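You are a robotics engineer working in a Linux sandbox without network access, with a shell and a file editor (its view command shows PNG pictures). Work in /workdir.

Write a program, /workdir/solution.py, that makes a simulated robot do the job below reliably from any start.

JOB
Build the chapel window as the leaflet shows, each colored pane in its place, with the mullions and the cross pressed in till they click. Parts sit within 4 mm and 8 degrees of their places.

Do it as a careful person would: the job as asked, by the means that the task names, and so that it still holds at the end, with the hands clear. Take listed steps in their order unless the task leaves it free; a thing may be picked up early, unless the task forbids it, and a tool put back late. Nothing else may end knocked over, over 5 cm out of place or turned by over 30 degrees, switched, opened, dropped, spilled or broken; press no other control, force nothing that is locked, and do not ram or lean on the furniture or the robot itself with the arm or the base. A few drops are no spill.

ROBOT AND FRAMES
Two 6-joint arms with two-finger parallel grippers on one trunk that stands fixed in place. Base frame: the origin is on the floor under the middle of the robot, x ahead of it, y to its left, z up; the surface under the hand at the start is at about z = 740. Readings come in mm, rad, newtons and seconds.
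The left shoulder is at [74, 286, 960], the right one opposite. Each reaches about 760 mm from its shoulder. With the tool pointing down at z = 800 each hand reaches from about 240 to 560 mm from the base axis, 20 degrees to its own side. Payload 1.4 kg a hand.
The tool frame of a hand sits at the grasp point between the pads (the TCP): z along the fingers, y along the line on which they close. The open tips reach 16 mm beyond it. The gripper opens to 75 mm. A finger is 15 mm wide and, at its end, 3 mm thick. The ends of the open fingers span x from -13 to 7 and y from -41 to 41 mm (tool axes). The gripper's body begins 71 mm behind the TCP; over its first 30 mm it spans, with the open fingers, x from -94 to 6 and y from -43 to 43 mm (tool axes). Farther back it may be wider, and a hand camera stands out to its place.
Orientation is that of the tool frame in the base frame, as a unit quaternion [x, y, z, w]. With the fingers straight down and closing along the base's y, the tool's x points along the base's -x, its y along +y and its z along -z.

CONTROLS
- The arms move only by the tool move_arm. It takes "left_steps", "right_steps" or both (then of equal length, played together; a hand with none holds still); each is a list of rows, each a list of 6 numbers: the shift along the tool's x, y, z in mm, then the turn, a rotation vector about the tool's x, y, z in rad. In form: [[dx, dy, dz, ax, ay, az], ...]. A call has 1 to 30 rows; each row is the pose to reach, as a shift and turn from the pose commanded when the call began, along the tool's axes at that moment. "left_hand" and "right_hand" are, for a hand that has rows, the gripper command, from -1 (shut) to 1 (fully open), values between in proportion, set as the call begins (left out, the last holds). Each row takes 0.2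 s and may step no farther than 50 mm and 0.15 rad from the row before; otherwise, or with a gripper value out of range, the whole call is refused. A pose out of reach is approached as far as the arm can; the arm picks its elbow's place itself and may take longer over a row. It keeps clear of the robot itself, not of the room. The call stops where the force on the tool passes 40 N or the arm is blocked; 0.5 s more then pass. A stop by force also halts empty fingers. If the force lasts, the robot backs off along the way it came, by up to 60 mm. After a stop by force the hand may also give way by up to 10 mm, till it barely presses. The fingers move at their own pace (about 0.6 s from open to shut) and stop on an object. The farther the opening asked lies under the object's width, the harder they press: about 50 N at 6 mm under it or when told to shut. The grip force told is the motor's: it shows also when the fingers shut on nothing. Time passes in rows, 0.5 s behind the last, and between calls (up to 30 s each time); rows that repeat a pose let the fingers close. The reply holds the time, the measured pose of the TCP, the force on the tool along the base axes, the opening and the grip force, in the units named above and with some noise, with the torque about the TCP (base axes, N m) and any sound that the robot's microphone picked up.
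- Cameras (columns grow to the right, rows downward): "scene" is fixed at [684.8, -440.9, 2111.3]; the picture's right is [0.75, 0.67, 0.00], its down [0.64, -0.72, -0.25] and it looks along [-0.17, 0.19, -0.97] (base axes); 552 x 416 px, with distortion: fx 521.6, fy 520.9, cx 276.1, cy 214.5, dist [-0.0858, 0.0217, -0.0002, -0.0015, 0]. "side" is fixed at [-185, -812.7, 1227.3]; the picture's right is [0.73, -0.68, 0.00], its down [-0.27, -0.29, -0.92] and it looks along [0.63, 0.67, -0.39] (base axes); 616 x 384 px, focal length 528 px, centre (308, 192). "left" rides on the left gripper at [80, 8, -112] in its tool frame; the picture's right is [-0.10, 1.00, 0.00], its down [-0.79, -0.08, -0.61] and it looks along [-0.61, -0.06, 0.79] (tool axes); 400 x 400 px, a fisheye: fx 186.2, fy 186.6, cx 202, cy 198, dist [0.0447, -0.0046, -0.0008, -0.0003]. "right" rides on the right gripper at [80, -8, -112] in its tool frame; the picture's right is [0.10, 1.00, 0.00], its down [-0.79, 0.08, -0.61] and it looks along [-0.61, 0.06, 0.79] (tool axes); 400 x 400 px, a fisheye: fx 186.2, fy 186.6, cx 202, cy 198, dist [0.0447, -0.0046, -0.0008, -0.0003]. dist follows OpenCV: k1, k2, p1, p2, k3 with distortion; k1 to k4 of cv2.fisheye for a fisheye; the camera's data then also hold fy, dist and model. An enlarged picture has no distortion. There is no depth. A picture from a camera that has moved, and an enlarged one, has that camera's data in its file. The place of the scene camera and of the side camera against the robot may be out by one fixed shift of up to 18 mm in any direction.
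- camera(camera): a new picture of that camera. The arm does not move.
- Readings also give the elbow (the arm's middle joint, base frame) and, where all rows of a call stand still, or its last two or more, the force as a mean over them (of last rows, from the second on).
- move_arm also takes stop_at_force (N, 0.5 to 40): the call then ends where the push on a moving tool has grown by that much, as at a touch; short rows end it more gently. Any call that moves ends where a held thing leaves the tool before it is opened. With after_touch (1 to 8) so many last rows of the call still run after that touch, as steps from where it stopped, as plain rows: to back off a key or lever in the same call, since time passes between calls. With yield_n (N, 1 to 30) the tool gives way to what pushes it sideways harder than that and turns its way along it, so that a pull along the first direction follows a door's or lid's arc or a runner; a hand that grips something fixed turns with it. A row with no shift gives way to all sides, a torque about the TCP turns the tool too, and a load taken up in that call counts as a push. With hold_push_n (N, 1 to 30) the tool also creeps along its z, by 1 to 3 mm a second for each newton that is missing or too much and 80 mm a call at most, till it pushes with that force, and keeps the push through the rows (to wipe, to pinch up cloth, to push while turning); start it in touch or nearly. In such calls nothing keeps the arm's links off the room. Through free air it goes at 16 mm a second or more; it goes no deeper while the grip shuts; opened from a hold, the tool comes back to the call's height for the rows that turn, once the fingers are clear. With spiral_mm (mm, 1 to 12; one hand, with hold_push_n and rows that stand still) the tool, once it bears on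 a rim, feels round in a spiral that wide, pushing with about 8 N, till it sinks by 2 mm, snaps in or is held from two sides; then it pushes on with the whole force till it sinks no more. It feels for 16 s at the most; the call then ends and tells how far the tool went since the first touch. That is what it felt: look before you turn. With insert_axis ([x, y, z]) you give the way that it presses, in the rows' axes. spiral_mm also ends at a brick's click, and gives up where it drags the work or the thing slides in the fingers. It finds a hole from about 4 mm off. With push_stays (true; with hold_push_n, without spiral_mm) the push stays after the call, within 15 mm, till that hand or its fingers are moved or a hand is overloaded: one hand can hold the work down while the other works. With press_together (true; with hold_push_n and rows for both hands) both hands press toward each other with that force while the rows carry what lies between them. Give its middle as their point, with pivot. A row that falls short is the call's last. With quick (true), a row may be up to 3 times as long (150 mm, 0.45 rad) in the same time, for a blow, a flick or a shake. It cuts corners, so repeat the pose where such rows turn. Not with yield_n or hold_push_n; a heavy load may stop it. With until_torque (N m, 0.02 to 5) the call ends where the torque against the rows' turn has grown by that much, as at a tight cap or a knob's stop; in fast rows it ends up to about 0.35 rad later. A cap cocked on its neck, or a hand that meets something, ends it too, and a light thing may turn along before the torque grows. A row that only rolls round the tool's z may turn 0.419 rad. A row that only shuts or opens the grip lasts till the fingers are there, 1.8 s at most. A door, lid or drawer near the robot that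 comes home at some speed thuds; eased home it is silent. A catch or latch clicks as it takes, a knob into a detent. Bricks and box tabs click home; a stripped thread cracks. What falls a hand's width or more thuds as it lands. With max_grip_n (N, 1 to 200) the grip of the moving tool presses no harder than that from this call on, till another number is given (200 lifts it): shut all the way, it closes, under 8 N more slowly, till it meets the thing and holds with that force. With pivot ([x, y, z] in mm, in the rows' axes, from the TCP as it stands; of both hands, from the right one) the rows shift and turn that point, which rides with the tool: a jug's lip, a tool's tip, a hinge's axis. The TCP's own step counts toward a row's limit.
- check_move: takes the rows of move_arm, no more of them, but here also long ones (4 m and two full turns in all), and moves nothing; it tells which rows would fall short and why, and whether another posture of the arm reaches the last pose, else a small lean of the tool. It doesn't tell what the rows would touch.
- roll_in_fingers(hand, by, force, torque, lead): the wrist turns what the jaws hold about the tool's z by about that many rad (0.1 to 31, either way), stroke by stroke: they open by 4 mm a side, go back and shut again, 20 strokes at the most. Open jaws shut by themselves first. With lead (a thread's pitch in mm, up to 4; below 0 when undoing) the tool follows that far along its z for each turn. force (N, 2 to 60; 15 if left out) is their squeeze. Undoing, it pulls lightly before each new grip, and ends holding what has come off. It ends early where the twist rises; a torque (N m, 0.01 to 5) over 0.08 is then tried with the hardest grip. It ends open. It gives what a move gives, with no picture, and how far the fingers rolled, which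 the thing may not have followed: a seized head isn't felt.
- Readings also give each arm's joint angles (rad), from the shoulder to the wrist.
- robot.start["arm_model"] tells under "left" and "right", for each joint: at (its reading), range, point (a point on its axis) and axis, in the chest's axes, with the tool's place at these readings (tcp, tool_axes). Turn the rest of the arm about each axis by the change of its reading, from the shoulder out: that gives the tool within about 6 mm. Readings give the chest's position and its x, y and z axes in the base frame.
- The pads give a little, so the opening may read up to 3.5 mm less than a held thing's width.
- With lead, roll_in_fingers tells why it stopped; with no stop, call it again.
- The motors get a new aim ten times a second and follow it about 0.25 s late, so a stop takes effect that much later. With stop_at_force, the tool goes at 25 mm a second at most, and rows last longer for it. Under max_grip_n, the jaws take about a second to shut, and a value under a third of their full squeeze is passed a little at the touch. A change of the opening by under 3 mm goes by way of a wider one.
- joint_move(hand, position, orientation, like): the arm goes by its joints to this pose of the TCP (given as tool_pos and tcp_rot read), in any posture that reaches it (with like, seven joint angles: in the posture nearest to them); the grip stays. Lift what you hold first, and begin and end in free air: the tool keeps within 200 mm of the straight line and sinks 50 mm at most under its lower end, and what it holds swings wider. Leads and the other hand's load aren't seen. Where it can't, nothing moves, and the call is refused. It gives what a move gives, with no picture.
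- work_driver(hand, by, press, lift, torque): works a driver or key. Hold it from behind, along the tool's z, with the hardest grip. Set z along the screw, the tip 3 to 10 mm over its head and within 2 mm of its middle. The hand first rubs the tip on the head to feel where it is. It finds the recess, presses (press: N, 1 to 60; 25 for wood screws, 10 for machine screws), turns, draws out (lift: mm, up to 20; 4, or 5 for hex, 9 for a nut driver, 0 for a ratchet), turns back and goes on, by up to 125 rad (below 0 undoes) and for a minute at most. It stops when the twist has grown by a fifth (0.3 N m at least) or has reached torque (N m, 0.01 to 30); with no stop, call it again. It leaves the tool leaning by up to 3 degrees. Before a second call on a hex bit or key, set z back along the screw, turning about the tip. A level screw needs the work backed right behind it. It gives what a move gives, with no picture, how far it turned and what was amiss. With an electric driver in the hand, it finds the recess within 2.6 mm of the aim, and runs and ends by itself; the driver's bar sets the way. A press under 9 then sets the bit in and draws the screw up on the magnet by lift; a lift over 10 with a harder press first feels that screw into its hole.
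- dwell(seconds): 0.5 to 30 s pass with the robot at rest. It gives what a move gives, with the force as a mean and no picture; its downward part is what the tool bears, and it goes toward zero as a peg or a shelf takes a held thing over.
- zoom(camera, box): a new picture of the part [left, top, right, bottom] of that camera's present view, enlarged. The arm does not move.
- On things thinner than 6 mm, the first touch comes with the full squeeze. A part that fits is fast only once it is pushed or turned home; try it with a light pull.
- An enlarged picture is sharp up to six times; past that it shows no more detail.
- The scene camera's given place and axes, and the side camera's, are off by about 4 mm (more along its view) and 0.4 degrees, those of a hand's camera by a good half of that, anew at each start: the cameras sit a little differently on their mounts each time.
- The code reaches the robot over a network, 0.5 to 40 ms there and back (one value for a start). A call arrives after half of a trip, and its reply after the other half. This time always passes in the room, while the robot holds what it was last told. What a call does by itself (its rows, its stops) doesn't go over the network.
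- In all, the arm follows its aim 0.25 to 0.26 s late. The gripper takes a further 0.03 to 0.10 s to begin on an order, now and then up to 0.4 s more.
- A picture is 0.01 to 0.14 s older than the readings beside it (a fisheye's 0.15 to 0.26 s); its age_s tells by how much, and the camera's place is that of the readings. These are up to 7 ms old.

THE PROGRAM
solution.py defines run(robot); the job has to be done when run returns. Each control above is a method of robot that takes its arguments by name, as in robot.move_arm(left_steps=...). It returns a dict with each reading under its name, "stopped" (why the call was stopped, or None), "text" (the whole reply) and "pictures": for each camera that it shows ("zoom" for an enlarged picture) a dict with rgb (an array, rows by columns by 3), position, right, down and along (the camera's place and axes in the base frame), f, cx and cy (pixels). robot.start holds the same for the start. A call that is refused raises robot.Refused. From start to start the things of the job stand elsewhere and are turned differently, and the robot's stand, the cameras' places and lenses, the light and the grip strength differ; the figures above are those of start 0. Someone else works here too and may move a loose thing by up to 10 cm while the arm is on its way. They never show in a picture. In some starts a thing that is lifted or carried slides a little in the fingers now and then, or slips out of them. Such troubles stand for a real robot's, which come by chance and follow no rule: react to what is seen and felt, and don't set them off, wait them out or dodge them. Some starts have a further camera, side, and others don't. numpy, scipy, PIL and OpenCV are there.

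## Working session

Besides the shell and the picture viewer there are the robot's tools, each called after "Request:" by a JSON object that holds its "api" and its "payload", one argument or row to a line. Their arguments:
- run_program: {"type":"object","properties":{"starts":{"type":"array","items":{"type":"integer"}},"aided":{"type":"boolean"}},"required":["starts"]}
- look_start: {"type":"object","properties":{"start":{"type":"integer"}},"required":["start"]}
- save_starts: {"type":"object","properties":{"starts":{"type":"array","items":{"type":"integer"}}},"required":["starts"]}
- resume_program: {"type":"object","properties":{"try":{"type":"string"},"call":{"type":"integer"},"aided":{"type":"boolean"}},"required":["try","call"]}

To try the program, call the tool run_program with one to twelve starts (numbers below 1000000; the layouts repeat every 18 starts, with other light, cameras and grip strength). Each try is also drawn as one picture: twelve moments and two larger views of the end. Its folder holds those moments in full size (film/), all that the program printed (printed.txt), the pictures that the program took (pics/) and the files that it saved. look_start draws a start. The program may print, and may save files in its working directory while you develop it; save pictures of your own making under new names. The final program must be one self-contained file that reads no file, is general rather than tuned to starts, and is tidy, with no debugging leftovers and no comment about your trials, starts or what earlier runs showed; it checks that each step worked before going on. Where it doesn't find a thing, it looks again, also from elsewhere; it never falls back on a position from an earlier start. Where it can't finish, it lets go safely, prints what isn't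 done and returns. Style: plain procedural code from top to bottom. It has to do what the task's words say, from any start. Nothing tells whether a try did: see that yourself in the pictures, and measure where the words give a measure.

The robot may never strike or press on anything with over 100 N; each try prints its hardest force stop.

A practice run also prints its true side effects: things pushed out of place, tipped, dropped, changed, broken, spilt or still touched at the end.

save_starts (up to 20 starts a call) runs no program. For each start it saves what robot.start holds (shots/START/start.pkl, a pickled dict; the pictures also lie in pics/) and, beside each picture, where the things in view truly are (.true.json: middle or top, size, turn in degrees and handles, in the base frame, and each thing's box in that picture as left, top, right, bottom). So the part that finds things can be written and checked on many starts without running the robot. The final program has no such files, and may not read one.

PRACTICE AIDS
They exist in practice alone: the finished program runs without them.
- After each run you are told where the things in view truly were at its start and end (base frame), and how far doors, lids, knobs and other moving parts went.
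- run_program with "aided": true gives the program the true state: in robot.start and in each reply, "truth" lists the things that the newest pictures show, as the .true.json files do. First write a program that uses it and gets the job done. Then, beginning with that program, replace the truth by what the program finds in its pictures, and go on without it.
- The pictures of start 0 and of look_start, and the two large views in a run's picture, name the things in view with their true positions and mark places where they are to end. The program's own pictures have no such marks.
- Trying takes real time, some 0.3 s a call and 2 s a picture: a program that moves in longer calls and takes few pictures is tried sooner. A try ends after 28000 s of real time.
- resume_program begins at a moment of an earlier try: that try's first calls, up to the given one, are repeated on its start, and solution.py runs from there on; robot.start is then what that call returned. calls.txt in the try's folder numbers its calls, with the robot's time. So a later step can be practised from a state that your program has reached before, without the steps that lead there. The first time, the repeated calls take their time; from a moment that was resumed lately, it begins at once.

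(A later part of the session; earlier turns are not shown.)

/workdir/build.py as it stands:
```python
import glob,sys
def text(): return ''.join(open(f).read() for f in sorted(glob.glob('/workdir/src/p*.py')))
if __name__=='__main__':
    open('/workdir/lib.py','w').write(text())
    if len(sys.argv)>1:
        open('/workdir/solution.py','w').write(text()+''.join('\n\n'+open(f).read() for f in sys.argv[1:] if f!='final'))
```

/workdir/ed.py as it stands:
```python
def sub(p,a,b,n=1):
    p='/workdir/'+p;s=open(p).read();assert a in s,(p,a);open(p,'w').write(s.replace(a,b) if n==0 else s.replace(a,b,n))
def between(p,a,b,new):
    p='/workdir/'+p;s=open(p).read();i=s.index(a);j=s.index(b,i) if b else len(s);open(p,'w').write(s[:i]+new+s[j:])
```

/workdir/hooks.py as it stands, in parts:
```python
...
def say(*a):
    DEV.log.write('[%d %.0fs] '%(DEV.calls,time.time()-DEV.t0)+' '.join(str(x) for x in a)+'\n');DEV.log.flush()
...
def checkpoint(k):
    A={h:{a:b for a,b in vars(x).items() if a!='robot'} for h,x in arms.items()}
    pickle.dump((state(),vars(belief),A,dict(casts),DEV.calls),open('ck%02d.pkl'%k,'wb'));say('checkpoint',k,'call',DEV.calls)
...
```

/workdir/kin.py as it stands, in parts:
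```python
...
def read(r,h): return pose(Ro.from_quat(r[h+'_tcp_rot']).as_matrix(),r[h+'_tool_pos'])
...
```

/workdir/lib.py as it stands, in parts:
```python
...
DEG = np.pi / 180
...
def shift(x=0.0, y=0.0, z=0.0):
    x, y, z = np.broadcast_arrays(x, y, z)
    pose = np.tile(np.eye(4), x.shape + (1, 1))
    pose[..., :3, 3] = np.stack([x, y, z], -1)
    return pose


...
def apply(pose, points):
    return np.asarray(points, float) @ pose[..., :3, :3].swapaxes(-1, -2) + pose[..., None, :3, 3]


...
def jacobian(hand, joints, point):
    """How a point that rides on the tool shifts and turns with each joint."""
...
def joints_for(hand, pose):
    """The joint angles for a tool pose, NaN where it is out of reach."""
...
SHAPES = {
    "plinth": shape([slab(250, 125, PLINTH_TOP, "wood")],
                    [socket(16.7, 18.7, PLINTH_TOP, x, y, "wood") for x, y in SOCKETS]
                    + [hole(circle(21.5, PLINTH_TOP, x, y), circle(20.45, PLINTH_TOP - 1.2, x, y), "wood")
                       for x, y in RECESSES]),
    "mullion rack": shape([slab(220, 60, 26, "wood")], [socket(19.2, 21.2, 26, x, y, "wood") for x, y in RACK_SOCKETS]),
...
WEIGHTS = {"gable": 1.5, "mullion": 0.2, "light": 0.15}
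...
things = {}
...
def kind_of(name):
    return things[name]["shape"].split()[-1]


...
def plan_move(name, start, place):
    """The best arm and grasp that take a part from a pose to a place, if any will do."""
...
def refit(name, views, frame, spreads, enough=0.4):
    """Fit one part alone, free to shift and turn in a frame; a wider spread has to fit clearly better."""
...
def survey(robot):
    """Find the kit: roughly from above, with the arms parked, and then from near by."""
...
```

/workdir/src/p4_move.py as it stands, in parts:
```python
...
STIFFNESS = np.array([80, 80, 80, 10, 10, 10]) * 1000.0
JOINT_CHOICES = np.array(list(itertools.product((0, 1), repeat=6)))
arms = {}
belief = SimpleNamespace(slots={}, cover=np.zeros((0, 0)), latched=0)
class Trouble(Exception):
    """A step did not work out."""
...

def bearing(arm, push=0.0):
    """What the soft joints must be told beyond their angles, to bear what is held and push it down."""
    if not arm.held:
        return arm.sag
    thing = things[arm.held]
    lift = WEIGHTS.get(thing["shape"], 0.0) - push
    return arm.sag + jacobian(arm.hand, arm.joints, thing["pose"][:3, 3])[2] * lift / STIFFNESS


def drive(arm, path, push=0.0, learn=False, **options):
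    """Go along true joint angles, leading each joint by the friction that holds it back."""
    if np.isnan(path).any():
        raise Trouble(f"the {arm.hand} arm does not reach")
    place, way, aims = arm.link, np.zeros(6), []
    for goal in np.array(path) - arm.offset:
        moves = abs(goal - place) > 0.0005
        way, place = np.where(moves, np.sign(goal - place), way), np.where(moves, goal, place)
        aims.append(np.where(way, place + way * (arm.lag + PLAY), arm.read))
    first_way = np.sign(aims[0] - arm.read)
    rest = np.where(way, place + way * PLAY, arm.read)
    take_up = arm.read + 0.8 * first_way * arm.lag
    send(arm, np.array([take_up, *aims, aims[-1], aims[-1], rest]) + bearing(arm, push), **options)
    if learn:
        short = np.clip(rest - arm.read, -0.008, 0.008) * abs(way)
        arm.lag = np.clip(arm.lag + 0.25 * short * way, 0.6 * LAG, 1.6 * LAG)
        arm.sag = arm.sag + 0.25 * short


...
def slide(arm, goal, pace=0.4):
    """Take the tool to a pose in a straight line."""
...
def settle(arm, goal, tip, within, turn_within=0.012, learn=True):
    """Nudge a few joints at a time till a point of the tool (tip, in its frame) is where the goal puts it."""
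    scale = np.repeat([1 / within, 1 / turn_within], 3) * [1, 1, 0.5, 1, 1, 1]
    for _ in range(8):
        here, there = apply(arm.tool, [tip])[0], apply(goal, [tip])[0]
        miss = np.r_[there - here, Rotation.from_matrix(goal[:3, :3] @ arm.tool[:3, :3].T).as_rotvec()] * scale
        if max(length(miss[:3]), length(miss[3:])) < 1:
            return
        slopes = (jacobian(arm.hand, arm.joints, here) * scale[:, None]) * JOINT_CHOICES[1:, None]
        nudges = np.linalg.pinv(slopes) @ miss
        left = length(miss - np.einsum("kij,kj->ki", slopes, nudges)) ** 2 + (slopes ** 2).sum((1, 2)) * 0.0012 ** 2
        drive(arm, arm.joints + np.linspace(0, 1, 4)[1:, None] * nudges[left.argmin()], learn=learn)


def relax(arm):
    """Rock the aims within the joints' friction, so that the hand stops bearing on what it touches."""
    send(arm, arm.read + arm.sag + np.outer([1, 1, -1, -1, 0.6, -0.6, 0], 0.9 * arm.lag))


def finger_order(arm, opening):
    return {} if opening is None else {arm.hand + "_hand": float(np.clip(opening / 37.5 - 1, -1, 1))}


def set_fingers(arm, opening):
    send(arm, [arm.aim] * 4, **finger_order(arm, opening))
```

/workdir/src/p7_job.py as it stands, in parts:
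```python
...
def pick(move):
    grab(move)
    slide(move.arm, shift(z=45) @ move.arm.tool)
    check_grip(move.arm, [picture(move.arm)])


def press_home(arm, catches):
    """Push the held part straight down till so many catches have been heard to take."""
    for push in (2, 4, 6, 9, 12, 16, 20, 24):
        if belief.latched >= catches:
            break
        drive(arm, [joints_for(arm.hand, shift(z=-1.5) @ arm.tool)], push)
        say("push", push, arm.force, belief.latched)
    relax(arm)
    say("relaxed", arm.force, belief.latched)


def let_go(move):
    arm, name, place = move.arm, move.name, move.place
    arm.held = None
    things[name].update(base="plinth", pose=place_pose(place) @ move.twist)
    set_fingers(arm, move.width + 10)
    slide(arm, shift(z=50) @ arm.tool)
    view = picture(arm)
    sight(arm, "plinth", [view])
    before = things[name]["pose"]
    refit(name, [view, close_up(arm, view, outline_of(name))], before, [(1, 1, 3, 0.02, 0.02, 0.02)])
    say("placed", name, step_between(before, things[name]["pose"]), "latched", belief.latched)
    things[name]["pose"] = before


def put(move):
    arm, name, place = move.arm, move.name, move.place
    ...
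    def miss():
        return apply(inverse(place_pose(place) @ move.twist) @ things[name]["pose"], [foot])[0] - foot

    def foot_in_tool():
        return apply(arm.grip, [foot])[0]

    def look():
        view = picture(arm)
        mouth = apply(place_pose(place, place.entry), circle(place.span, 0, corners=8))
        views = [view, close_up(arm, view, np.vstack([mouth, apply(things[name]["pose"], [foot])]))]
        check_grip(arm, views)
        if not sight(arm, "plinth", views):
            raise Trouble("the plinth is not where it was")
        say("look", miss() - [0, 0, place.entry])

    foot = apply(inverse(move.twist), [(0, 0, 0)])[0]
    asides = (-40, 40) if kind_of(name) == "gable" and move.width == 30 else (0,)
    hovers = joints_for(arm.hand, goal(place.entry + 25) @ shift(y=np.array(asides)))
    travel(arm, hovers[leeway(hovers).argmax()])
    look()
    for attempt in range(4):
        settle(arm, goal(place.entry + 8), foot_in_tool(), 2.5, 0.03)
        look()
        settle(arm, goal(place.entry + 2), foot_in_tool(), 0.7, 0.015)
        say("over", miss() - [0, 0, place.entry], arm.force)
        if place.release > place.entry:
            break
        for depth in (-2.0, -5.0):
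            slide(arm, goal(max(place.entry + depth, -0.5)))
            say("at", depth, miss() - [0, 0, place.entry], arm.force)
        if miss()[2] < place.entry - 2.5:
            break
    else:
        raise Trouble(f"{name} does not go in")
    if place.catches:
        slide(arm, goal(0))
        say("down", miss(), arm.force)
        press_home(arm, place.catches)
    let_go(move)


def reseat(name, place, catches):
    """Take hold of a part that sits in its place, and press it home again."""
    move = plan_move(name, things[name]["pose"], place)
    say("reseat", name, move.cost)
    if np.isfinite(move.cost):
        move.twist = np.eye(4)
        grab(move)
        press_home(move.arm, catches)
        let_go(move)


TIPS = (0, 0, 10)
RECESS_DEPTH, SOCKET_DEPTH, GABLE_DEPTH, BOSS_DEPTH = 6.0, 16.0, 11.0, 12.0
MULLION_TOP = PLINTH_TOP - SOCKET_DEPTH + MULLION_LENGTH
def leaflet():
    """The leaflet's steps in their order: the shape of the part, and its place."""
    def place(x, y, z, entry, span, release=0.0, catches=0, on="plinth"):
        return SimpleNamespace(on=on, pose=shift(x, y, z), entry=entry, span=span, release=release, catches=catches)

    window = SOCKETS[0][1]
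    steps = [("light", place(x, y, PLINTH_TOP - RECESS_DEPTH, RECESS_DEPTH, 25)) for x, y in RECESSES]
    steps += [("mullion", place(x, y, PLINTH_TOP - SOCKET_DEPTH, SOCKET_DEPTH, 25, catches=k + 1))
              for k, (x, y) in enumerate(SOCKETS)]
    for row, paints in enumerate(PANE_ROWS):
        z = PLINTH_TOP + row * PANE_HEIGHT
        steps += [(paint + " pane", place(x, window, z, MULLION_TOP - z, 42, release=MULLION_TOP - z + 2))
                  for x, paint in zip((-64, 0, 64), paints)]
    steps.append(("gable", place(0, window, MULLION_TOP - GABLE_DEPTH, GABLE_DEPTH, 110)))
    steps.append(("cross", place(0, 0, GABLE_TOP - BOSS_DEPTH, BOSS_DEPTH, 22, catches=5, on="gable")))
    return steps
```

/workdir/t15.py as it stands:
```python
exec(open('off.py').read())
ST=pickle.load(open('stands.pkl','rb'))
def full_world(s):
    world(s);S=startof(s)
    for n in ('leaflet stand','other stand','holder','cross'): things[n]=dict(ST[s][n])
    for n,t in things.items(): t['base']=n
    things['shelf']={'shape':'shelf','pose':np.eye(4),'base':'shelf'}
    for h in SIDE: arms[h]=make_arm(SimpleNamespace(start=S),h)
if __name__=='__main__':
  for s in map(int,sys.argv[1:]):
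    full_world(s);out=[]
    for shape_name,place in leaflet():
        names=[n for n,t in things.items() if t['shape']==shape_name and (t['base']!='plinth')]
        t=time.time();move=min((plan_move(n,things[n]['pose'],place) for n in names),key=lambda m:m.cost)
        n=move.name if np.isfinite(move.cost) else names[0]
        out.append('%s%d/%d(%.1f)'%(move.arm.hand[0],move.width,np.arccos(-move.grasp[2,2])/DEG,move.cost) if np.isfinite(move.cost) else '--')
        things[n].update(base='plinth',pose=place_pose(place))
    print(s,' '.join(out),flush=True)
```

Request:
{"api": "resume_program", "payload": {
  "try": "022_start11",
  "call": 213,
  "aided": true
}}

```text
start 11: the program ran to its end; ended at 591 s after 70 calls; force stops 0; side effects: none; picture: runs/026_start11/film.png
truly, at the start (base frame, mm): window plinth middle [403.0, -83.0, 752.0], turned 95.0 degrees; flameless tea light middle [333.0, 219.0, 758.0], turned -120.0 degrees; flameless tea light middle [504.0, 356.0, 758.0], turned -174.0 degrees; green pane middle [463.0, -478.0, 766.0], turned -66.0 degrees; red pane middle [337.0, -371.0, 766.0], turned -66.0 degrees; green pane middle [496.0, -381.0, 766.0], turned -66.0 degrees; blue pane middle [399.0, -507.0, 766.0], turned -66.0 degrees; yellow pane middle [465.0, -313.0, 766.0], turned -66.0 degrees; blue pane middle [401.0, -342.0, 766.0], turned -66.0 degrees; purple pane middle [527.0, -449.0, 766.0], turned -66.0 degrees; white pane middle [432.0, -410.0, 766.0], turned -66.0 degrees; purple pane middle [368.0, -439.0, 766.0], turned -66.0 degrees; window gable middle [272.0, -69.0, 775.0], turned 101.0 degrees; grooved mullion middle [531.0, 201.0, 820.0], turned -69.0 degrees; grooved mullion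 middle [551.0, 149.0, 820.0], turned -69.0 degrees; grooved mullion middle [571.0, 97.0, 820.0], turned -69.0 degrees
truly, at the end (base frame, mm): window plinth middle [403.0, -84.0, 752.0], turned 95.0 degrees; flameless tea light middle [368.0, -36.0, 776.0], turned 116.0 degrees; flameless tea light middle [377.0, -137.0, 776.0], turned 135.0 degrees; green pane middle [463.0, -478.0, 766.0], turned -66.0 degrees; red pane middle [337.0, -371.0, 766.0], turned -66.0 degrees; green pane middle [496.0, -381.0, 766.0], turned -66.0 degrees; blue pane middle [399.0, -507.0, 766.0], turned -66.0 degrees; yellow pane middle [465.0, -313.0, 766.0], turned -66.0 degrees; blue pane middle [401.0, -342.0, 766.0], turned -66.0 degrees; purple pane middle [527.0, -449.0, 766.0], turned -66.0 degrees; white pane middle [432.0, -410.0, 766.0], turned -66.0 degrees; purple pane middle [368.0, -439.0, 766.0], turned -66.0 degrees; window gable middle [389.0, -91.0, 796.0], turned 95.0 degrees; grooved mullion middle [434.0, -49.0, 824.0], turned -85.0 degrees; grooved mullion middle [439.0, -113.0, 824.0], turned -85.0 degrees; grooved mullion middle [428.0, 16.0, 824.0], turned -85.0 degrees
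```

```bash
cd /workdir && grep -vE "fit#" runs/026_start11/dev.txt | cut -c1-200
```

```text
[213 1s] reseat mullion 3 0.034906585039886584
[218 18s]     settle (2.5, 0.03) 
[221 24s]     settle (1.0, 0.02) (2.2 1.1 2.1|0.6) (-0.3 -0.3 0.9|0.3)
[222 28s] closed 15.4 [-0.26 -0.1  -1.02  0.    0.    0.  ]
[223 32s]    !! move_arm snap None
[223 32s] push 3 [-2.6 -0.7  2.5] 4 15.4
[227 38s] placed mullion 3 [ 0.   -0.75 -1.03  0.01  0.    0.  ] latched 4
[228 39s] w-69:740/775/810 t0 m-49:748/823/897 t0 m-113:748/823/897 t0 m14:748/823/897 t0
[231 46s]     settle (2.5, 0.03) (-0.8 -0.9 -1.9|0.8)
[233 50s]     settle (1.0, 0.02) (0.5 -0.7 0.3|0.4)
[234 52s] closed 27.8 [-0.64 -0.57 -0.15  0.01 -0.   -0.  ]
[239 68s] look [ 3.64 -2.85 23.67]
[240 73s]     settle (2.5, 0.03) (0.0 2.3 -1.5|0.3)
[242 76s] look [ 2.14 -0.32  7.55]
[243 80s]     settle (0.7, 0.015) (0.4 0.4 0.1|0.3)
[243 80s] over [ 0.34 -0.43  2.09] [-1.5  0.  -2.4]
[247 88s] placed gable [ 0.16 -0.09  0.45 -0.02 -0.    0.01] latched 4
[248 89s] w-81:886/921/956 t0 m-49:748/823/897 t0 m-113:748/823/897 t0 m14:748/823/897 t0
[252 99s]     settle (2.5, 0.03) (-1.0 -2.8 -6.6|1.0) (0.2 1.1 -3.5|0.2)
[258 109s]     settle (1.0, 0.02) (0.8 1.5 5.3|0.7) (0.4 0.6 1.6|0.2) (0.4 0.5 1.6|0.1) (0.1 0.7 1.5|0.2) (0.0 0.5 0.7|0.2)
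[259 111s] closed 37.1 [-0.47  0.6  -0.56 -0.    0.   -0.  ]
[261 116s] checkpoint 16 call 261
[263 126s] light 37.8 5.0
[265 128s] look [ 0.1   0.28 30.67]
[267 134s]     settle (2.5, 0.03) (-2.3 -2.0 0.5|0.4) (-1.0 -0.6 -3.2|0.5)
[269 137s] look [-0.23  1.46  3.1 ]
[272 147s]     settle (0.7, 0.015) (-0.4 0.4 1.9|0.4) (-0.4 0.4 -2.7|0.6) (0.1 -0.2 1.2|0.5)
[272 147s] over [-0.21 -0.07  3.23] [1.6 0.9 0.1]
[273 150s] at -2.0 [ 0.39  0.53 -2.12] [-1.3 -0.2 -0.6]
[274 154s] at -5.0 [ 1.34 -2.09 -2.55] [2.2 1.7 2.3]
[275 158s]    !! move_arm pop, pop, pop, pop None
[275 158s] down [ 2.71 -5.91  4.01] [-0.1  0.3  0.2]
[276 162s] push 3 [-2.2 -1.5 -0.8] 0 37.8
[277 165s] push 5 [-3.  -2.3 -1.6] 0 37.8
[278 169s] push 8 [-5.  -2.7 -1.5] 0 37.8
[282 177s] placed cross [-0.  0.  0. -0.  0.  0.] latched 0
[283 178s] END 0 w-91:759/796/833 t127 m-49:749/824/899 t4 m-113:749/824/899 t4 m16:749/824/899 t5
```

```bash
cd /workdir && cat > /tmp/e.py <<'EOF'
exec(open('/workdir/ed.py').read())
between('src/p4_move.py','def bearing(','def drive(','''def bearing(arm, push=0.0):
    """What the soft joints must be told beyond their angles, to bear what is held and to push down."""
    point = things[arm.held]["pose"][:3, 3] if arm.held else apply(arm.tool, [TIPS])[0]
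    lift = (WEIGHTS.get(things[arm.held]["shape"], 0.0) if arm.held else 0.0) - push
    return arm.sag + jacobian(arm.hand, arm.joints, point)[2] * lift / STIFFNESS


''')
sub('src/p4_move.py',"    scale = np.repeat([1 / within, 1 / turn_within], 3) * [1, 1, 0.5, 1, 1, 1]\n","    scale = 1 / np.array([within, within, max(within, 2.0), *[turn_within] * 3])\n")
between('src/p4_move.py','def relax(','def finger_order(','')
sub('src/p4_move.py','JOINT_CHOICES =','TIPS = (0, 0, 10)\nJOINT_CHOICES =')
sub('src/p7_job.py','TIPS = (0, 0, 10)\n','')
between('src/p7_job.py','def press_home(','def let_go(','''def press_home(arm, catches):
    """Push straight down, harder each time, till so many catches have been heard to take."""
    for push in (3, 5, 8):
        drive(arm, [joints_for(arm.hand, shift(z=-1.5) @ arm.tool)], push)
        say("push", push, arm.force, belief.latched)
        if belief.latched >= catches:
            break


def press_on_top(arm, name, catches):
    """Press a part home with the shut finger tips."""
    set_fingers(arm, 0)
    corners = np.array([(6, 0, 15.6), (-7.4, 0, 15.6)])
    tip = corners[apply(arm.tool, corners)[:, 2].argmin()]
    top = apply(things[name]["pose"], [(0, 0, SHAPES[things[name]["shape"]]["points"][:, 2].max())])[0]
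    goal = shift(*top - apply(arm.tool, [tip])[0]) @ arm.tool
    slide(arm, shift(z=6) @ goal)
    settle(arm, shift(z=4) @ goal, tip, 1.0, 0.05)
    slide(arm, goal)
    say("touch", apply(arm.tool, [tip])[0] - top, arm.force)
    press_home(arm, catches)
    say("pressed", apply(arm.tool, [tip])[0] - top, arm.force)
    slide(arm, shift(z=25) @ arm.tool)


''')
sub('src/p7_job.py','''    things[name]["pose"] = before
''','''    if kind_of(name) not in ("light", "gable", "cross"):
        things[name]["pose"] = before
''')
sub('src/p7_job.py','''        say("look", miss()''','''        if place.on != "plinth":
            refit(place.on, views, things[place.on]["pose"], [(1.2, 0.6, 0.3, 0.01, 0.002, 0.005)])
        say("look", miss()''')
between('src/p7_job.py','    for attempt in range(4):','def reseat(','''    for attempt in range(4):
        slide(arm, goal(place.entry + 10))
        look()
        settle(arm, goal(max(place.entry + 2.5, place.release)), foot_in_tool(), 0.7, 0.015)
        say("over", miss() - [0, 0, place.entry], arm.force)
        if place.release > place.entry:
            break
        slide(arm, goal(place.entry - 5))
        say("at -5", miss() - [0, 0, place.entry], arm.force)
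        if miss()[2] < place.entry - 3:
            break
    else:
        raise Trouble(f"{name} does not go in")
    if place.catches and not place.release:
        slide(arm, goal(0))
        say("down", miss(), arm.force)
        press_home(arm, place.catches)
    let_go(move)
    if place.catches and place.release:
        press_on_top(arm, name, place.catches)


''')
sub('src/p7_job.py','release=MULLION_TOP - z + 2))','release=MULLION_TOP - z + 4))')
sub('src/p7_job.py','GABLE_DEPTH, 110)))','GABLE_DEPTH, 110, release=GABLE_DEPTH + 3)))')
EOF
python3 /tmp/e.py && cat >> hooks.py <<'EOF'
def tell(robot,cam='scene'):
    r=robot.camera(camera=cam)
    return ' '.join('%s%d:%.0f/%.0f/%.0f t%d'%(t['name'][-7:-6],t['centre'][1],t['foot_top_z'][0],t['centre'][2],t['foot_top_z'][1],t['tilt']) for t in r.get('truth') or [] if 'mull' in t['name'] or 'gable' in t['name'])
EOF
cat > e10.py <<'EOF'
@guarded
def run(robot):
    survey(robot)
    steps=leaflet();placed={}
    variant=int(abs(robot.start['left_tool_pos'][0])*10)%2 if VARIANT is None else VARIANT
    say('VARIANT',variant)
    for k,(shape_name,place) in enumerate(steps):
        if k not in (2,3,4,5,15,16): continue
        checkpoint(k)
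        if k==16 and variant: place.release=7
        names=[n for n,t in things.items() if t['shape']==shape_name and t['base']!='plinth']
        move=min((plan_move(n,things[n]['pose'],place) for n in names),key=lambda m:m.cost)
        say('=====',shape_name,'cost %.2f'%move.cost,move.name,move.arm.hand,move.width,'tilt %.0f'%(np.arccos(-move.grasp[2,2])/DEG))
        pick(move);put(move);placed[k]=move.name
        if k<6:
            for _ in range(2):
                if belief.latched<k-1: reseat(move.name,place,k-1)
        if k>=5: say(tell(robot))
    for _ in range(3): press_on_top(move.arm,'cross',0);say('again',belief.latched)
    say('END latched',belief.latched,tell(robot))
VARIANT=1
EOF
python3 build.py hooks.py e10.py && python3 t15.py 2>&1 | tail -20
```

```text
(no output)
```

Request:
{"api": "run_program", "payload": {
  "starts": [0,4,13,16],
  "aided": true
}}

```text
start 0: the program ran to its end; ended at 478 s after 225 calls; force stops 0; side effects: cw cross is still touched; picture: runs/027_start0/film.png
truly, at the start (base frame, mm): window plinth middle [483.0, -50.0, 752.0], turned -91.0 degrees; flameless tea light middle [377.0, -8.0, 758.0], turned 123.0 degrees; flameless tea light middle [332.0, 138.0, 758.0], turned -82.0 degrees; green pane middle [354.0, -466.0, 766.0], turned -89.0 degrees; red pane middle [280.0, -317.0, 766.0], turned -89.0 degrees; green pane middle [422.0, -389.0, 766.0], turned -89.0 degrees; blue pane middle [284.0, -467.0, 766.0], turned -89.0 degrees; yellow pane middle [420.0, -314.0, 766.0], turned -89.0 degrees; blue pane middle [350.0, -316.0, 766.0], turned -89.0 degrees; purple pane middle [424.0, -464.0, 766.0], turned -89.0 degrees; white pane middle [352.0, -391.0, 766.0],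 turned -89.0 degrees; purple pane middle [282.0, -392.0, 766.0], turned -89.0 degrees; window gable middle [287.0, -115.0, 775.0], turned 79.0 degrees; grooved mullion middle [592.0, 304.0, 820.0], turned -107.0 degrees; grooved mullion middle [575.0, 250.0, 820.0], turned -107.0 degrees; grooved mullion middle [558.0, 197.0, 820.0], turned -107.0 degrees
truly, at the end (base frame, mm): window plinth middle [482.0, -50.0, 752.0], turned -91.0 degrees; flameless tea light middle [377.0, -8.0, 758.0], turned 123.0 degrees; flameless tea light middle [332.0, 138.0, 758.0], turned -82.0 degrees; green pane middle [354.0, -466.0, 766.0], turned -89.0 degrees; red pane middle [280.0, -317.0, 766.0], turned -89.0 degrees; green pane middle [422.0, -389.0, 766.0], turned -89.0 degrees; blue pane middle [284.0, -467.0, 766.0], turned -89.0 degrees; yellow pane middle [420.0, -314.0, 766.0], turned -89.0 degrees; blue pane middle [350.0, -316.0, 766.0], turned -89.0 degrees; purple pane middle [424.0, -464.0, 766.0], turned -89.0 degrees; white pane middle [352.0, -391.0, 766.0], turned -89.0 degrees; purple pane middle [282.0, -392.0, 766.0], turned -89.0 degrees; window gable middle [454.0, -49.0, 921.0], turned 89.0 degrees; grooved mullion middle [452.0, -145.0, 823.0], turned -91.0 degrees; grooved mullion middle [453.0, -81.0, 823.0], turned -92.0 degrees; grooved mullion middle [454.0, -17.0, 823.0], turned -91.0 degrees

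start 4: the program ran to its end; ended at 424 s after 206 calls; force stops 0; side effects: none; picture: runs/027_start4/film.png
truly, at the start (base frame, mm): window plinth middle [478.0, -26.0, 752.0], turned -91.0 degrees; flameless tea light middle [441.0, 302.0, 758.0], turned 136.0 degrees; flameless tea light middle [455.0, 159.0, 758.0], turned 121.0 degrees; green pane middle [363.0, -372.0, 766.0], turned -97.0 degrees; red pane middle [312.0, -215.0, 766.0], turned -97.0 degrees; green pane middle [442.0, -306.0, 766.0], turned -97.0 degrees; blue pane middle [294.0, -364.0, 766.0], turned -97.0 degrees; yellow pane middle [451.0, -231.0, 766.0], turned -97.0 degrees; blue pane middle [381.0, -223.0, 766.0], turned -97.0 degrees; purple pane middle [433.0, -380.0, 766.0], turned -97.0 degrees; white pane middle [372.0, -298.0, 766.0], turned -97.0 degrees; purple pane middle [303.0, -289.0, 766.0], turned -97.0 degrees; window gable middle [266.0, -7.0, 775.0], turned 87.0 degrees; grooved mullion middle [538.0, 365.0, 820.0], turned -86.0 degrees; grooved mullion middle [542.0, 309.0, 820.0], turned -86.0 degrees; grooved mullion middle [546.0, 253.0, 820.0], turned -86.0 degrees
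truly, at the end (base frame, mm): window plinth middle [477.0, -26.0, 752.0], turned -92.0 degrees; flameless tea light middle [441.0, 302.0, 758.0], turned 136.0 degrees; flameless tea light middle [455.0, 159.0, 758.0], turned 121.0 degrees; green pane middle [363.0, -372.0, 766.0], turned -97.0 degrees; red pane middle [312.0, -215.0, 766.0], turned -97.0 degrees; green pane middle [442.0, -306.0, 766.0], turned -97.0 degrees; blue pane middle [294.0, -364.0, 766.0], turned -97.0 degrees; yellow pane middle [451.0, -231.0, 766.0], turned -97.0 degrees; blue pane middle [381.0, -223.0, 766.0], turned -97.0 degrees; purple pane middle [433.0, -380.0, 766.0], turned -97.0 degrees; white pane middle [372.0, -298.0, 766.0], turned -97.0 degrees; purple pane middle [303.0, -289.0, 766.0], turned -97.0 degrees; window gable middle [449.0, -24.0, 921.0], turned 89.0 degrees; grooved mullion middle [446.0, -121.0, 823.0], turned -92.0 degrees; grooved mullion middle [450.0, 7.0, 823.0], turned -92.0 degrees; grooved mullion middle [451.0, 71.0, 823.0], turned -92.0 degrees

start 13: the program ran to its end; ended at 475 s after 226 calls; force stops 0; side effects: cw cross is still touched; picture: runs/027_start13/film.png
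truly, at the start (base frame, mm): window plinth middle [445.0, -85.0, 752.0], turned -97.0 degrees; flameless tea light middle [306.0, 355.0, 758.0], turned 176.0 degrees; flameless tea light middle [534.0, 132.0, 758.0], turned 175.0 degrees; green pane middle [334.0, -485.0, 766.0], turned -115.0 degrees; red pane middle [335.0, -319.0, 766.0], turned -115.0 degrees; green pane middle [430.0, -447.0, 766.0], turned -115.0 degrees; blue pane middle [271.0, -455.0, 766.0], turned -115.0 degrees; yellow pane middle [461.0, -379.0, 766.0], turned -115.0 degrees; blue pane middle [398.0, -349.0, 766.0], turned -115.0 degrees; purple pane middle [398.0, -514.0, 766.0], turned -115.0 degrees; white pane middle [366.0, -417.0, 766.0], turned -115.0 degrees; purple pane middle [303.0, -387.0, 766.0], turned -115.0 degrees; window gable middle [263.0, -104.0, 775.0], turned 51.0 degrees; grooved mullion middle [423.0, 277.0, 820.0], turned -79.0 degrees; grooved mullion middle [433.0, 222.0, 820.0], turned -79.0 degrees; grooved mullion middle [444.0, 167.0, 820.0], turned -79.0 degrees
truly, at the end (base frame, mm): window plinth middle [445.0, -85.0, 752.0], turned -97.0 degrees; flameless tea light middle [306.0, 355.0, 758.0], turned 176.0 degrees; flameless tea light middle [534.0, 132.0, 758.0], turned 175.0 degrees; green pane middle [334.0, -485.0, 766.0], turned -115.0 degrees; red pane middle [335.0, -319.0, 766.0], turned -115.0 degrees; green pane middle [430.0, -447.0, 766.0], turned -115.0 degrees; blue pane middle [271.0, -455.0, 766.0], turned -115.0 degrees; yellow pane middle [461.0, -379.0, 766.0], turned -115.0 degrees; blue pane middle [398.0, -349.0, 766.0], turned -115.0 degrees; purple pane middle [398.0, -514.0, 766.0], turned -115.0 degrees; white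 pane middle [366.0, -417.0, 766.0], turned -115.0 degrees; purple pane middle [303.0, -387.0, 766.0], turned -115.0 degrees; window gable middle [417.0, -82.0, 921.0], turned 83.0 degrees; grooved mullion middle [405.0, -177.0, 823.0], turned -97.0 degrees; grooved mullion middle [413.0, -113.0, 823.0], turned -97.0 degrees; grooved mullion middle [421.0, -50.0, 823.0], turned -97.0 degrees

start 16: the program ran to its end; ended at 463 s after 233 calls; force stops 0; side effects: none; picture: runs/027_start16/film.png
truly, at the start (base frame, mm): window plinth middle [491.0, 28.0, 752.0], turned -88.0 degrees; flameless tea light middle [372.0, 170.0, 758.0], turned -169.0 degrees; flameless tea light middle [344.0, 357.0, 758.0], turned -39.0 degrees; green pane middle [438.0, -362.0, 766.0], turned -96.0 degrees; red pane middle [384.0, -206.0, 766.0], turned -96.0 degrees; green pane middle [516.0, -295.0, 766.0], turned -96.0 degrees; blue pane middle [369.0, -355.0, 766.0], turned -96.0 degrees; yellow pane middle [523.0, -220.0, 766.0], turned -96.0 degrees; blue pane middle [453.0, -213.0, 766.0], turned -96.0 degrees; purple pane middle [508.0, -369.0, 766.0], turned -96.0 degrees; white pane middle [446.0, -288.0, 766.0], turned -96.0 degrees; purple pane middle [376.0, -281.0, 766.0], turned -96.0 degrees; window gable middle [338.0, 2.0, 775.0], turned -61.0 degrees; grooved mullion middle [540.0, 404.0, 820.0], turned -93.0 degrees; grooved mullion middle [537.0, 348.0, 820.0], turned -93.0 degrees; grooved mullion middle [534.0, 292.0, 820.0], turned -93.0 degrees
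truly, at the end (base frame, mm): window plinth middle [491.0, 28.0, 752.0], turned -88.0 degrees; flameless tea light middle [372.0, 170.0, 758.0], turned -169.0 degrees; flameless tea light middle [344.0, 357.0, 758.0], turned -39.0 degrees; green pane middle [438.0, -362.0, 766.0], turned -96.0 degrees; red pane middle [384.0, -206.0, 766.0], turned -96.0 degrees; green pane middle [516.0, -295.0, 766.0], turned -96.0 degrees; blue pane middle [369.0, -355.0, 766.0], turned -96.0 degrees; yellow pane middle [523.0, -220.0, 766.0], turned -96.0 degrees; blue pane middle [453.0, -213.0, 766.0], turned -96.0 degrees; purple pane middle [508.0, -369.0, 766.0], turned -96.0 degrees; white pane middle [446.0, -288.0, 766.0], turned -96.0 degrees; purple pane middle [376.0, -281.0, 766.0], turned -96.0 degrees; window gable middle [463.0, 27.0, 921.0], turned -88.0 degrees; grooved mullion middle [467.0, -69.0, 823.0], turned -87.0 degrees; grooved mullion middle [464.0, -5.0, 823.0], turned -88.0 degrees; grooved mullion middle [462.0, 59.0, 823.0], turned -88.0 degrees
```

```bash
cd /workdir && for s in 0 4 13 16; do echo "#### $s"; grep -vE "fit#|settle|checkpoint|True|look|closed" runs/027_start$s/dev.txt | cut -c1-130 | awk '/===== mullion/{m=1} /===== gable/{m=0} {if(!m || /!!|=====|Trouble|reseat|at -5/) print}'; done
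```

```text
#### 0
[12 41s] [1.   1.   0.65 0.94 1.   0.75 1.   1.   0.71]
[33 107s] VARIANT 1
[33 107s] ===== mullion cost 0.14 mullion 1 left 16 tilt 24
[59 179s] at -5 [-0.58  0.27 -3.18] [ 0.4 -0.5 -2.1]
[61 184s]    !! move_arm snap None
[65 192s] ===== mullion cost 0.21 mullion 2 left 16 tilt 32
[81 240s] at -5 [-0.42 -0.84 -4.32] [-0.3  0.4 -1.5]
[83 246s]    !! move_arm snap None
[87 252s] ===== mullion cost 0.46 mullion 3 left 16 tilt 48
[105 301s] at -5 [ 0.74 -2.11  0.26] [-1.5  1.7  0.6]
[116 328s] at -5 [-0.02  0.19 -5.03] [ 1.4 -3.4 -0.4]
[118 334s]    !! move_arm snap None
[122 341s] ===== mullion cost 0.75 mullion 4 left 16 tilt 64
[140 399s] at -5 [-2.14 -2.71  2.34] [-0.4  0.9  0.7]
[145 412s] at -5 [-0.47 -0.04 -2.49] [-0.8  2.4 -0.1]
[151 428s] at -5 [ 0.6  -1.86 -3.51] [ 2.  -2.2 -0.4]
[153 434s]    !! move_arm snap None
[158 443s] ===== gable cost 0.55 gable right 28 tilt 24
[179 500s] over [-0.31 -0.55  2.52] [4.8 4.1 2.2]
[183 507s] placed gable [ 0.12 -0.3   0.17 -0.02 -0.   -0.  ] latched 4
[184 508s] w-49:886/921/956 t0 m-145:748/823/897 t0 m-81:748/823/897 t0 m-17:748/823/897 t0
[184 508s] ===== cross cost 0.53 cross right 38 tilt 40
[206 561s] over [-0.08 -0.17  1.94] [ 0.4  0.4 -0.8]
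[207 564s] at -5 [ 0.16 -0.34 -2.66] [1.  0.5 0.8]
[211 575s] over [ 0.03 -0.08  1.5 ] [ 0.6  0.2 -1.7]
[212 578s] at -5 [-0.41 -0.15 -2.02] [-1.1 -1.2 -0.6]
[219 595s] over [ 0.22 -0.34  1.26] [-0.8 -1.6 -1.5]
[220 598s] at -5 [ 0.49 -0.33 -1.45] [0.9 1.3 1.4]
[224 608s] over [ 0.09 -0.1   1.79] [ 0.2  0.4 -0.2]
[225 611s] at -5 [-0.54 -1.42 -2.07] [2.3 2.3 2.4]
[225 611s] Traceback (most recent call last):
  File "solution.py", line 1316, in run
    try: f(Spy(robot))
         ~^^^^^^^^^^^^
  File "solution.py", line 1355, in run
    pick(move);put(move);placed[k]=move.name
               ~~~^^^^^^
  File "solution.py", line 1231, in put
    raise Trouble(f"{name} does not go in")
<run_path>.Trouble: cross does not go in

#### 4
[12 39s] [1.   0.24 0.83 0.74 0.2  0.43 1.   0.94 0.76]
[25 72s] VARIANT 1
[25 73s] ===== mullion cost 0.03 mullion 2 left 16 tilt 24
[44 123s] at -5 [ 0.04  0.22 -5.7 ] [-0.8 -0.6  0.2]
[46 129s]    !! move_arm snap None
[50 137s] ===== mullion cost 0.07 mullion 3 left 16 tilt 24
[73 201s] at -5 [-0.5  -0.14 -8.11] [ 1.7 -2.3  0. ]
[74 205s]    !! move_arm snap None
[79 219s] ===== mullion cost 0.31 mullion 1 left 16 tilt 40
[98 272s] at -5 [-0.13  0.16 -4.87] [-0.2  0.2 -1. ]
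[99 276s]    !! move_arm snap None
[104 286s] ===== mullion cost 0.59 mullion 4 left 16 tilt 56
[123 335s] at -5 [-0.1  -0.77 -4.59] [ 0.8 -0.9 -0.2]
[125 341s]    !! move_arm snap None
[130 349s] ===== gable cost 1.58 gable right 30 tilt 40
[154 419s] over [-0.32  0.25  2.53] [-2.  -1.6 -2.3]
[158 426s] placed gable [-0.    0.15 -1.19 -0.    0.03  0.  ] latched 4
[159 427s] w-24:886/921/956 t0 m-121:748/823/897 t0 m7:748/823/897 t0 m71:748/823/897 t0
[159 427s] ===== cross cost 0.63 cross right 10 tilt 56
[178 489s] over [-0.88  0.07  1.64] [2.4 0.8 0.3]
[179 494s] at -5 [-0.18 -0.78 -3.01] [2.2 0.4 1.4]
[183 502s] placed cross [ 0.65  0.21 -2.23  0.    0.03 -0.  ] latched 4
[186 508s] touch [1.61 1.63 3.38] [1.6 0.  1.6]
[187 510s]    !! move_arm snap None
[187 510s] push 3 [1.  0.7 2.3] 5
[187 510s] pressed [1.3  1.49 1.95] [1.  0.7 2.3]
[189 514s] w-24:886/921/956 t0 m-121:748/823/897 t0 m7:748/823/897 t0 m71:748/823/897 t0
[193 522s] touch [1.04 0.71 2.19] [3.  1.6 1.7]
[194 524s] push 3 [-2.8 -0.4  0.9] 5
[194 524s] pressed [1.23 0.8  1.35] [-2.8 -0.4  0.9]
[195 526s] again 5
[198 531s] touch [0.69 0.16 2.89] [-0.1  0.1 -0.1]
[199 533s] push 3 [ 0.3 -0.1  3.8] 5
[199 533s] pressed [0.46 0.05 2.19] [ 0.3 -0.1  3.8]
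[200 536s] again 5
[203 542s] touch [0.62 0.16 2.97] [2.5 0.6 1.3]
[204 544s] push 3 [-4.6 -0.3  1. ] 5
[204 544s] pressed [0.45 0.09 2.06] [-4.6 -0.3  1. ]
[205 546s] again 5
[206 547s] END latched 5 w-24:886/921/956 t0 m-121:748/823/897 t0 m7:748/823/897 t0 m71:748/823/897 t0
#### 13
[12 41s] [0.91 0.89 0.83 0.89 0.94 0.78 1.   1.   1.  ]
[30 99s] VARIANT 1
[30 99s] ===== mullion cost 0.03 mullion 1 left 16 tilt 24
[55 159s] at -5 [-0.07 -0.34 -5.55] [ 2.7 -2.3  0.2]
[57 164s]    !! move_arm snap None
[61 171s] ===== mullion cost 0.17 mullion 2 left 16 tilt 32
[78 215s] at -5 [ 0.47  0.56 -7.26] [-1.6  2.1 -1.3]
[80 221s]    !! move_arm snap None
[84 229s] ===== mullion cost 0.42 mullion 3 left 16 tilt 40
[107 286s] at -5 [-2.58 -2.28  0.11] [ 0.6 -2.8  1.7]
[114 301s] at -5 [-0.22 -1.48 -5.4 ] [-2.2  3.5 -2.3]
[116 307s]    !! move_arm snap None
[120 314s] ===== mullion cost 0.74 mullion 4 left 16 tilt 56
[137 363s] at -5 [-2.12 -4.05 -1.28] [ 0.8 -3.4  0.9]
[149 394s] at -5 [-1.89  0.34 -4.44] [ 0.4 -3.   0.1]
[151 401s]    !! move_arm snap None
[156 409s] ===== gable cost 0.31 gable right 28 tilt 24
[178 469s] over [-0.29  0.34  2.57] [-1.9 -0.8 -2.3]
[182 476s] placed gable [-0.21 -0.07  0.68 -0.02 -0.   -0.  ] latched 4
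[183 477s] w-82:886/921/956 t0 m-177:748/823/897 t0 m-113:748/823/897 t0 m-50:748/823/897 t0
[183 478s] ===== cross cost 0.81 cross left 10 tilt 56
[207 548s] over [ 0.27 -0.02  2.7 ] [ 4.5 -2.6  1.9]
[208 551s] at -5 [-0.61 -2.68 -1.32] [ 2.1 -0.6  1.6]
[213 563s] over [ 0.3  -0.37  2.33] [ 1.1 -0.3 -0.6]
[214 566s] at -5 [-0.27 -1.08 -1.98] [-3.2  1.6 -2. ]
[220 582s] over [ 0.16 -0.22  2.5 ] [ 0.6 -1.2 -0.6]
[221 585s] at -5 [ 1.25  0.09 -1.42] [ 3.4 -1.2  2.8]
[225 596s] over [ 0.14 -0.    0.89] [-0.3  0.6 -1. ]
[226 599s] at -5 [ 0.9   1.21 -1.73] [ 0.6 -0.2  0.3]
[226 599s] Traceback (most recent call last):
  File "solution.py", line 1316, in run
    try: f(Spy(robot))
         ~^^^^^^^^^^^^
  File "solution.py", line 1355, in run
    pick(move);put(move);placed[k]=move.name
               ~~~^^^^^^
  File "solution.py", line 1231, in put
    raise Trouble(f"{name} does not go in")
<run_path>.Trouble: cross does not go in

#### 16
[15 49s] [1.   0.52 0.85 0.9  0.79 0.57 1.   0.89 0.81]
[27 81s] VARIANT 1
[27 82s] ===== mullion cost 0.03 mullion 1 left 16 tilt 24
[44 123s] at -5 [ 1.17 -0.08 -4.84] [-0.9  0.9 -0.5]
[46 128s]    !! move_arm snap None
[50 136s] ===== mullion cost 0.03 mullion 2 left 16 tilt 24
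[66 181s] at -5 [-1.7   0.27 -4.07] [-0.1 -0.4 -0.1]
[68 187s]    !! move_arm snap None
[72 195s] ===== mullion cost 0.19 mullion 3 left 16 tilt 32
[91 244s] at -5 [-1.12 -0.48 -1.5 ] [ 0.4 -0.1  0.3]
[96 258s] at -5 [-2.43  1.13 -6.37] [ 0.  -0.5 -1.6]
[98 263s]    !! move_arm snap None
[102 270s] ===== mullion cost 0.46 mullion 4 left 16 tilt 48
[123 328s] at -5 [ 0.05 -1.29 -2.2 ] [ 0.7 -2.2  1.4]
[132 353s] at -5 [-2.76  1.5  -2.46] [ 2.7 -2.7  2.4]
[140 373s] at -5 [ 0.96 -1.66 -0.02] [ 0.2 -2.8  2.6]
[147 390s] at -5 [-0.6  -0.18 -3.77] [ 0.4 -0.1 -1.4]
[149 397s]    !! move_arm snap None
[154 406s] ===== gable cost 0.32 gable left 28 tilt 40
[170 449s] over [-0.01 -0.11  2.52] [-0.7  0.6 -2.5]
[174 457s] placed gable [ 0.37 -0.47  0.13 -0.02 -0.   -0.  ] latched 4
[175 459s] w27:886/921/956 t0 m-69:748/823/897 t0 m-5:748/823/897 t0 m59:748/823/897 t0
[175 459s] ===== cross cost 0.80 cross right 10 tilt 64
[196 525s] over [ 0.24 -0.18  2.91] [0.5 0.  0. ]
[197 528s] at -5 [ 1.99  0.9  -1.63] [1.  0.6 1.8]
[201 539s] over [-0.64 -0.23  2.62] [0.2 0.2 0.5]
[202 542s] at -5 [ 0.06 -1.12 -4.04] [-1.5 -0.2 -2.2]
[206 550s] placed cross [ 0.65 -0.06 -0.26 -0.    0.01  0.01] latched 4
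[211 558s] touch [-0.36  1.06  0.63] [-0.7 -0.2 -0.9]
[212 560s]    !! move_arm snap None
[212 560s] push 3 [2.  0.7 4.2] 5
[212 560s] pressed [-0.99  0.77 -0.77] [2.  0.7 4.2]
[214 564s] w27:886/921/956 t0 m-69:748/823/897 t0 m-5:748/823/897 t0 m59:748/823/897 t0
[220 573s] touch [-0.14  0.84  0.05] [4.8 0.7 1.1]
[221 575s] push 3 [3.5 0.6 4.3] 5
[221 575s] pressed [-0.52  0.66 -0.9 ] [3.5 0.6 4.3]
[222 577s] again 5
[225 582s] touch [0.01 0.23 2.53] [2.6 0.7 1.5]
[226 584s] push 3 [2.3 1.  2.8] 5
[226 584s] pressed [-1.03 -0.26 -0.67] [2.3 1.  2.8]
[227 587s] again 5
[230 592s] touch [0.85 0.8  0.2 ] [5.1 1.6 2.1]
[231 594s] push 3 [4.  1.  4.3] 5
[231 594s] pressed [ 1.2   0.96 -0.76] [4.  1.  4.3]
[232 597s] again 5
[233 598s] END latched 5 w27:886/921/956 t0 m-69:748/823/897 t0 m-5:748/823/897 t0 m59:748/823/897 t0
```

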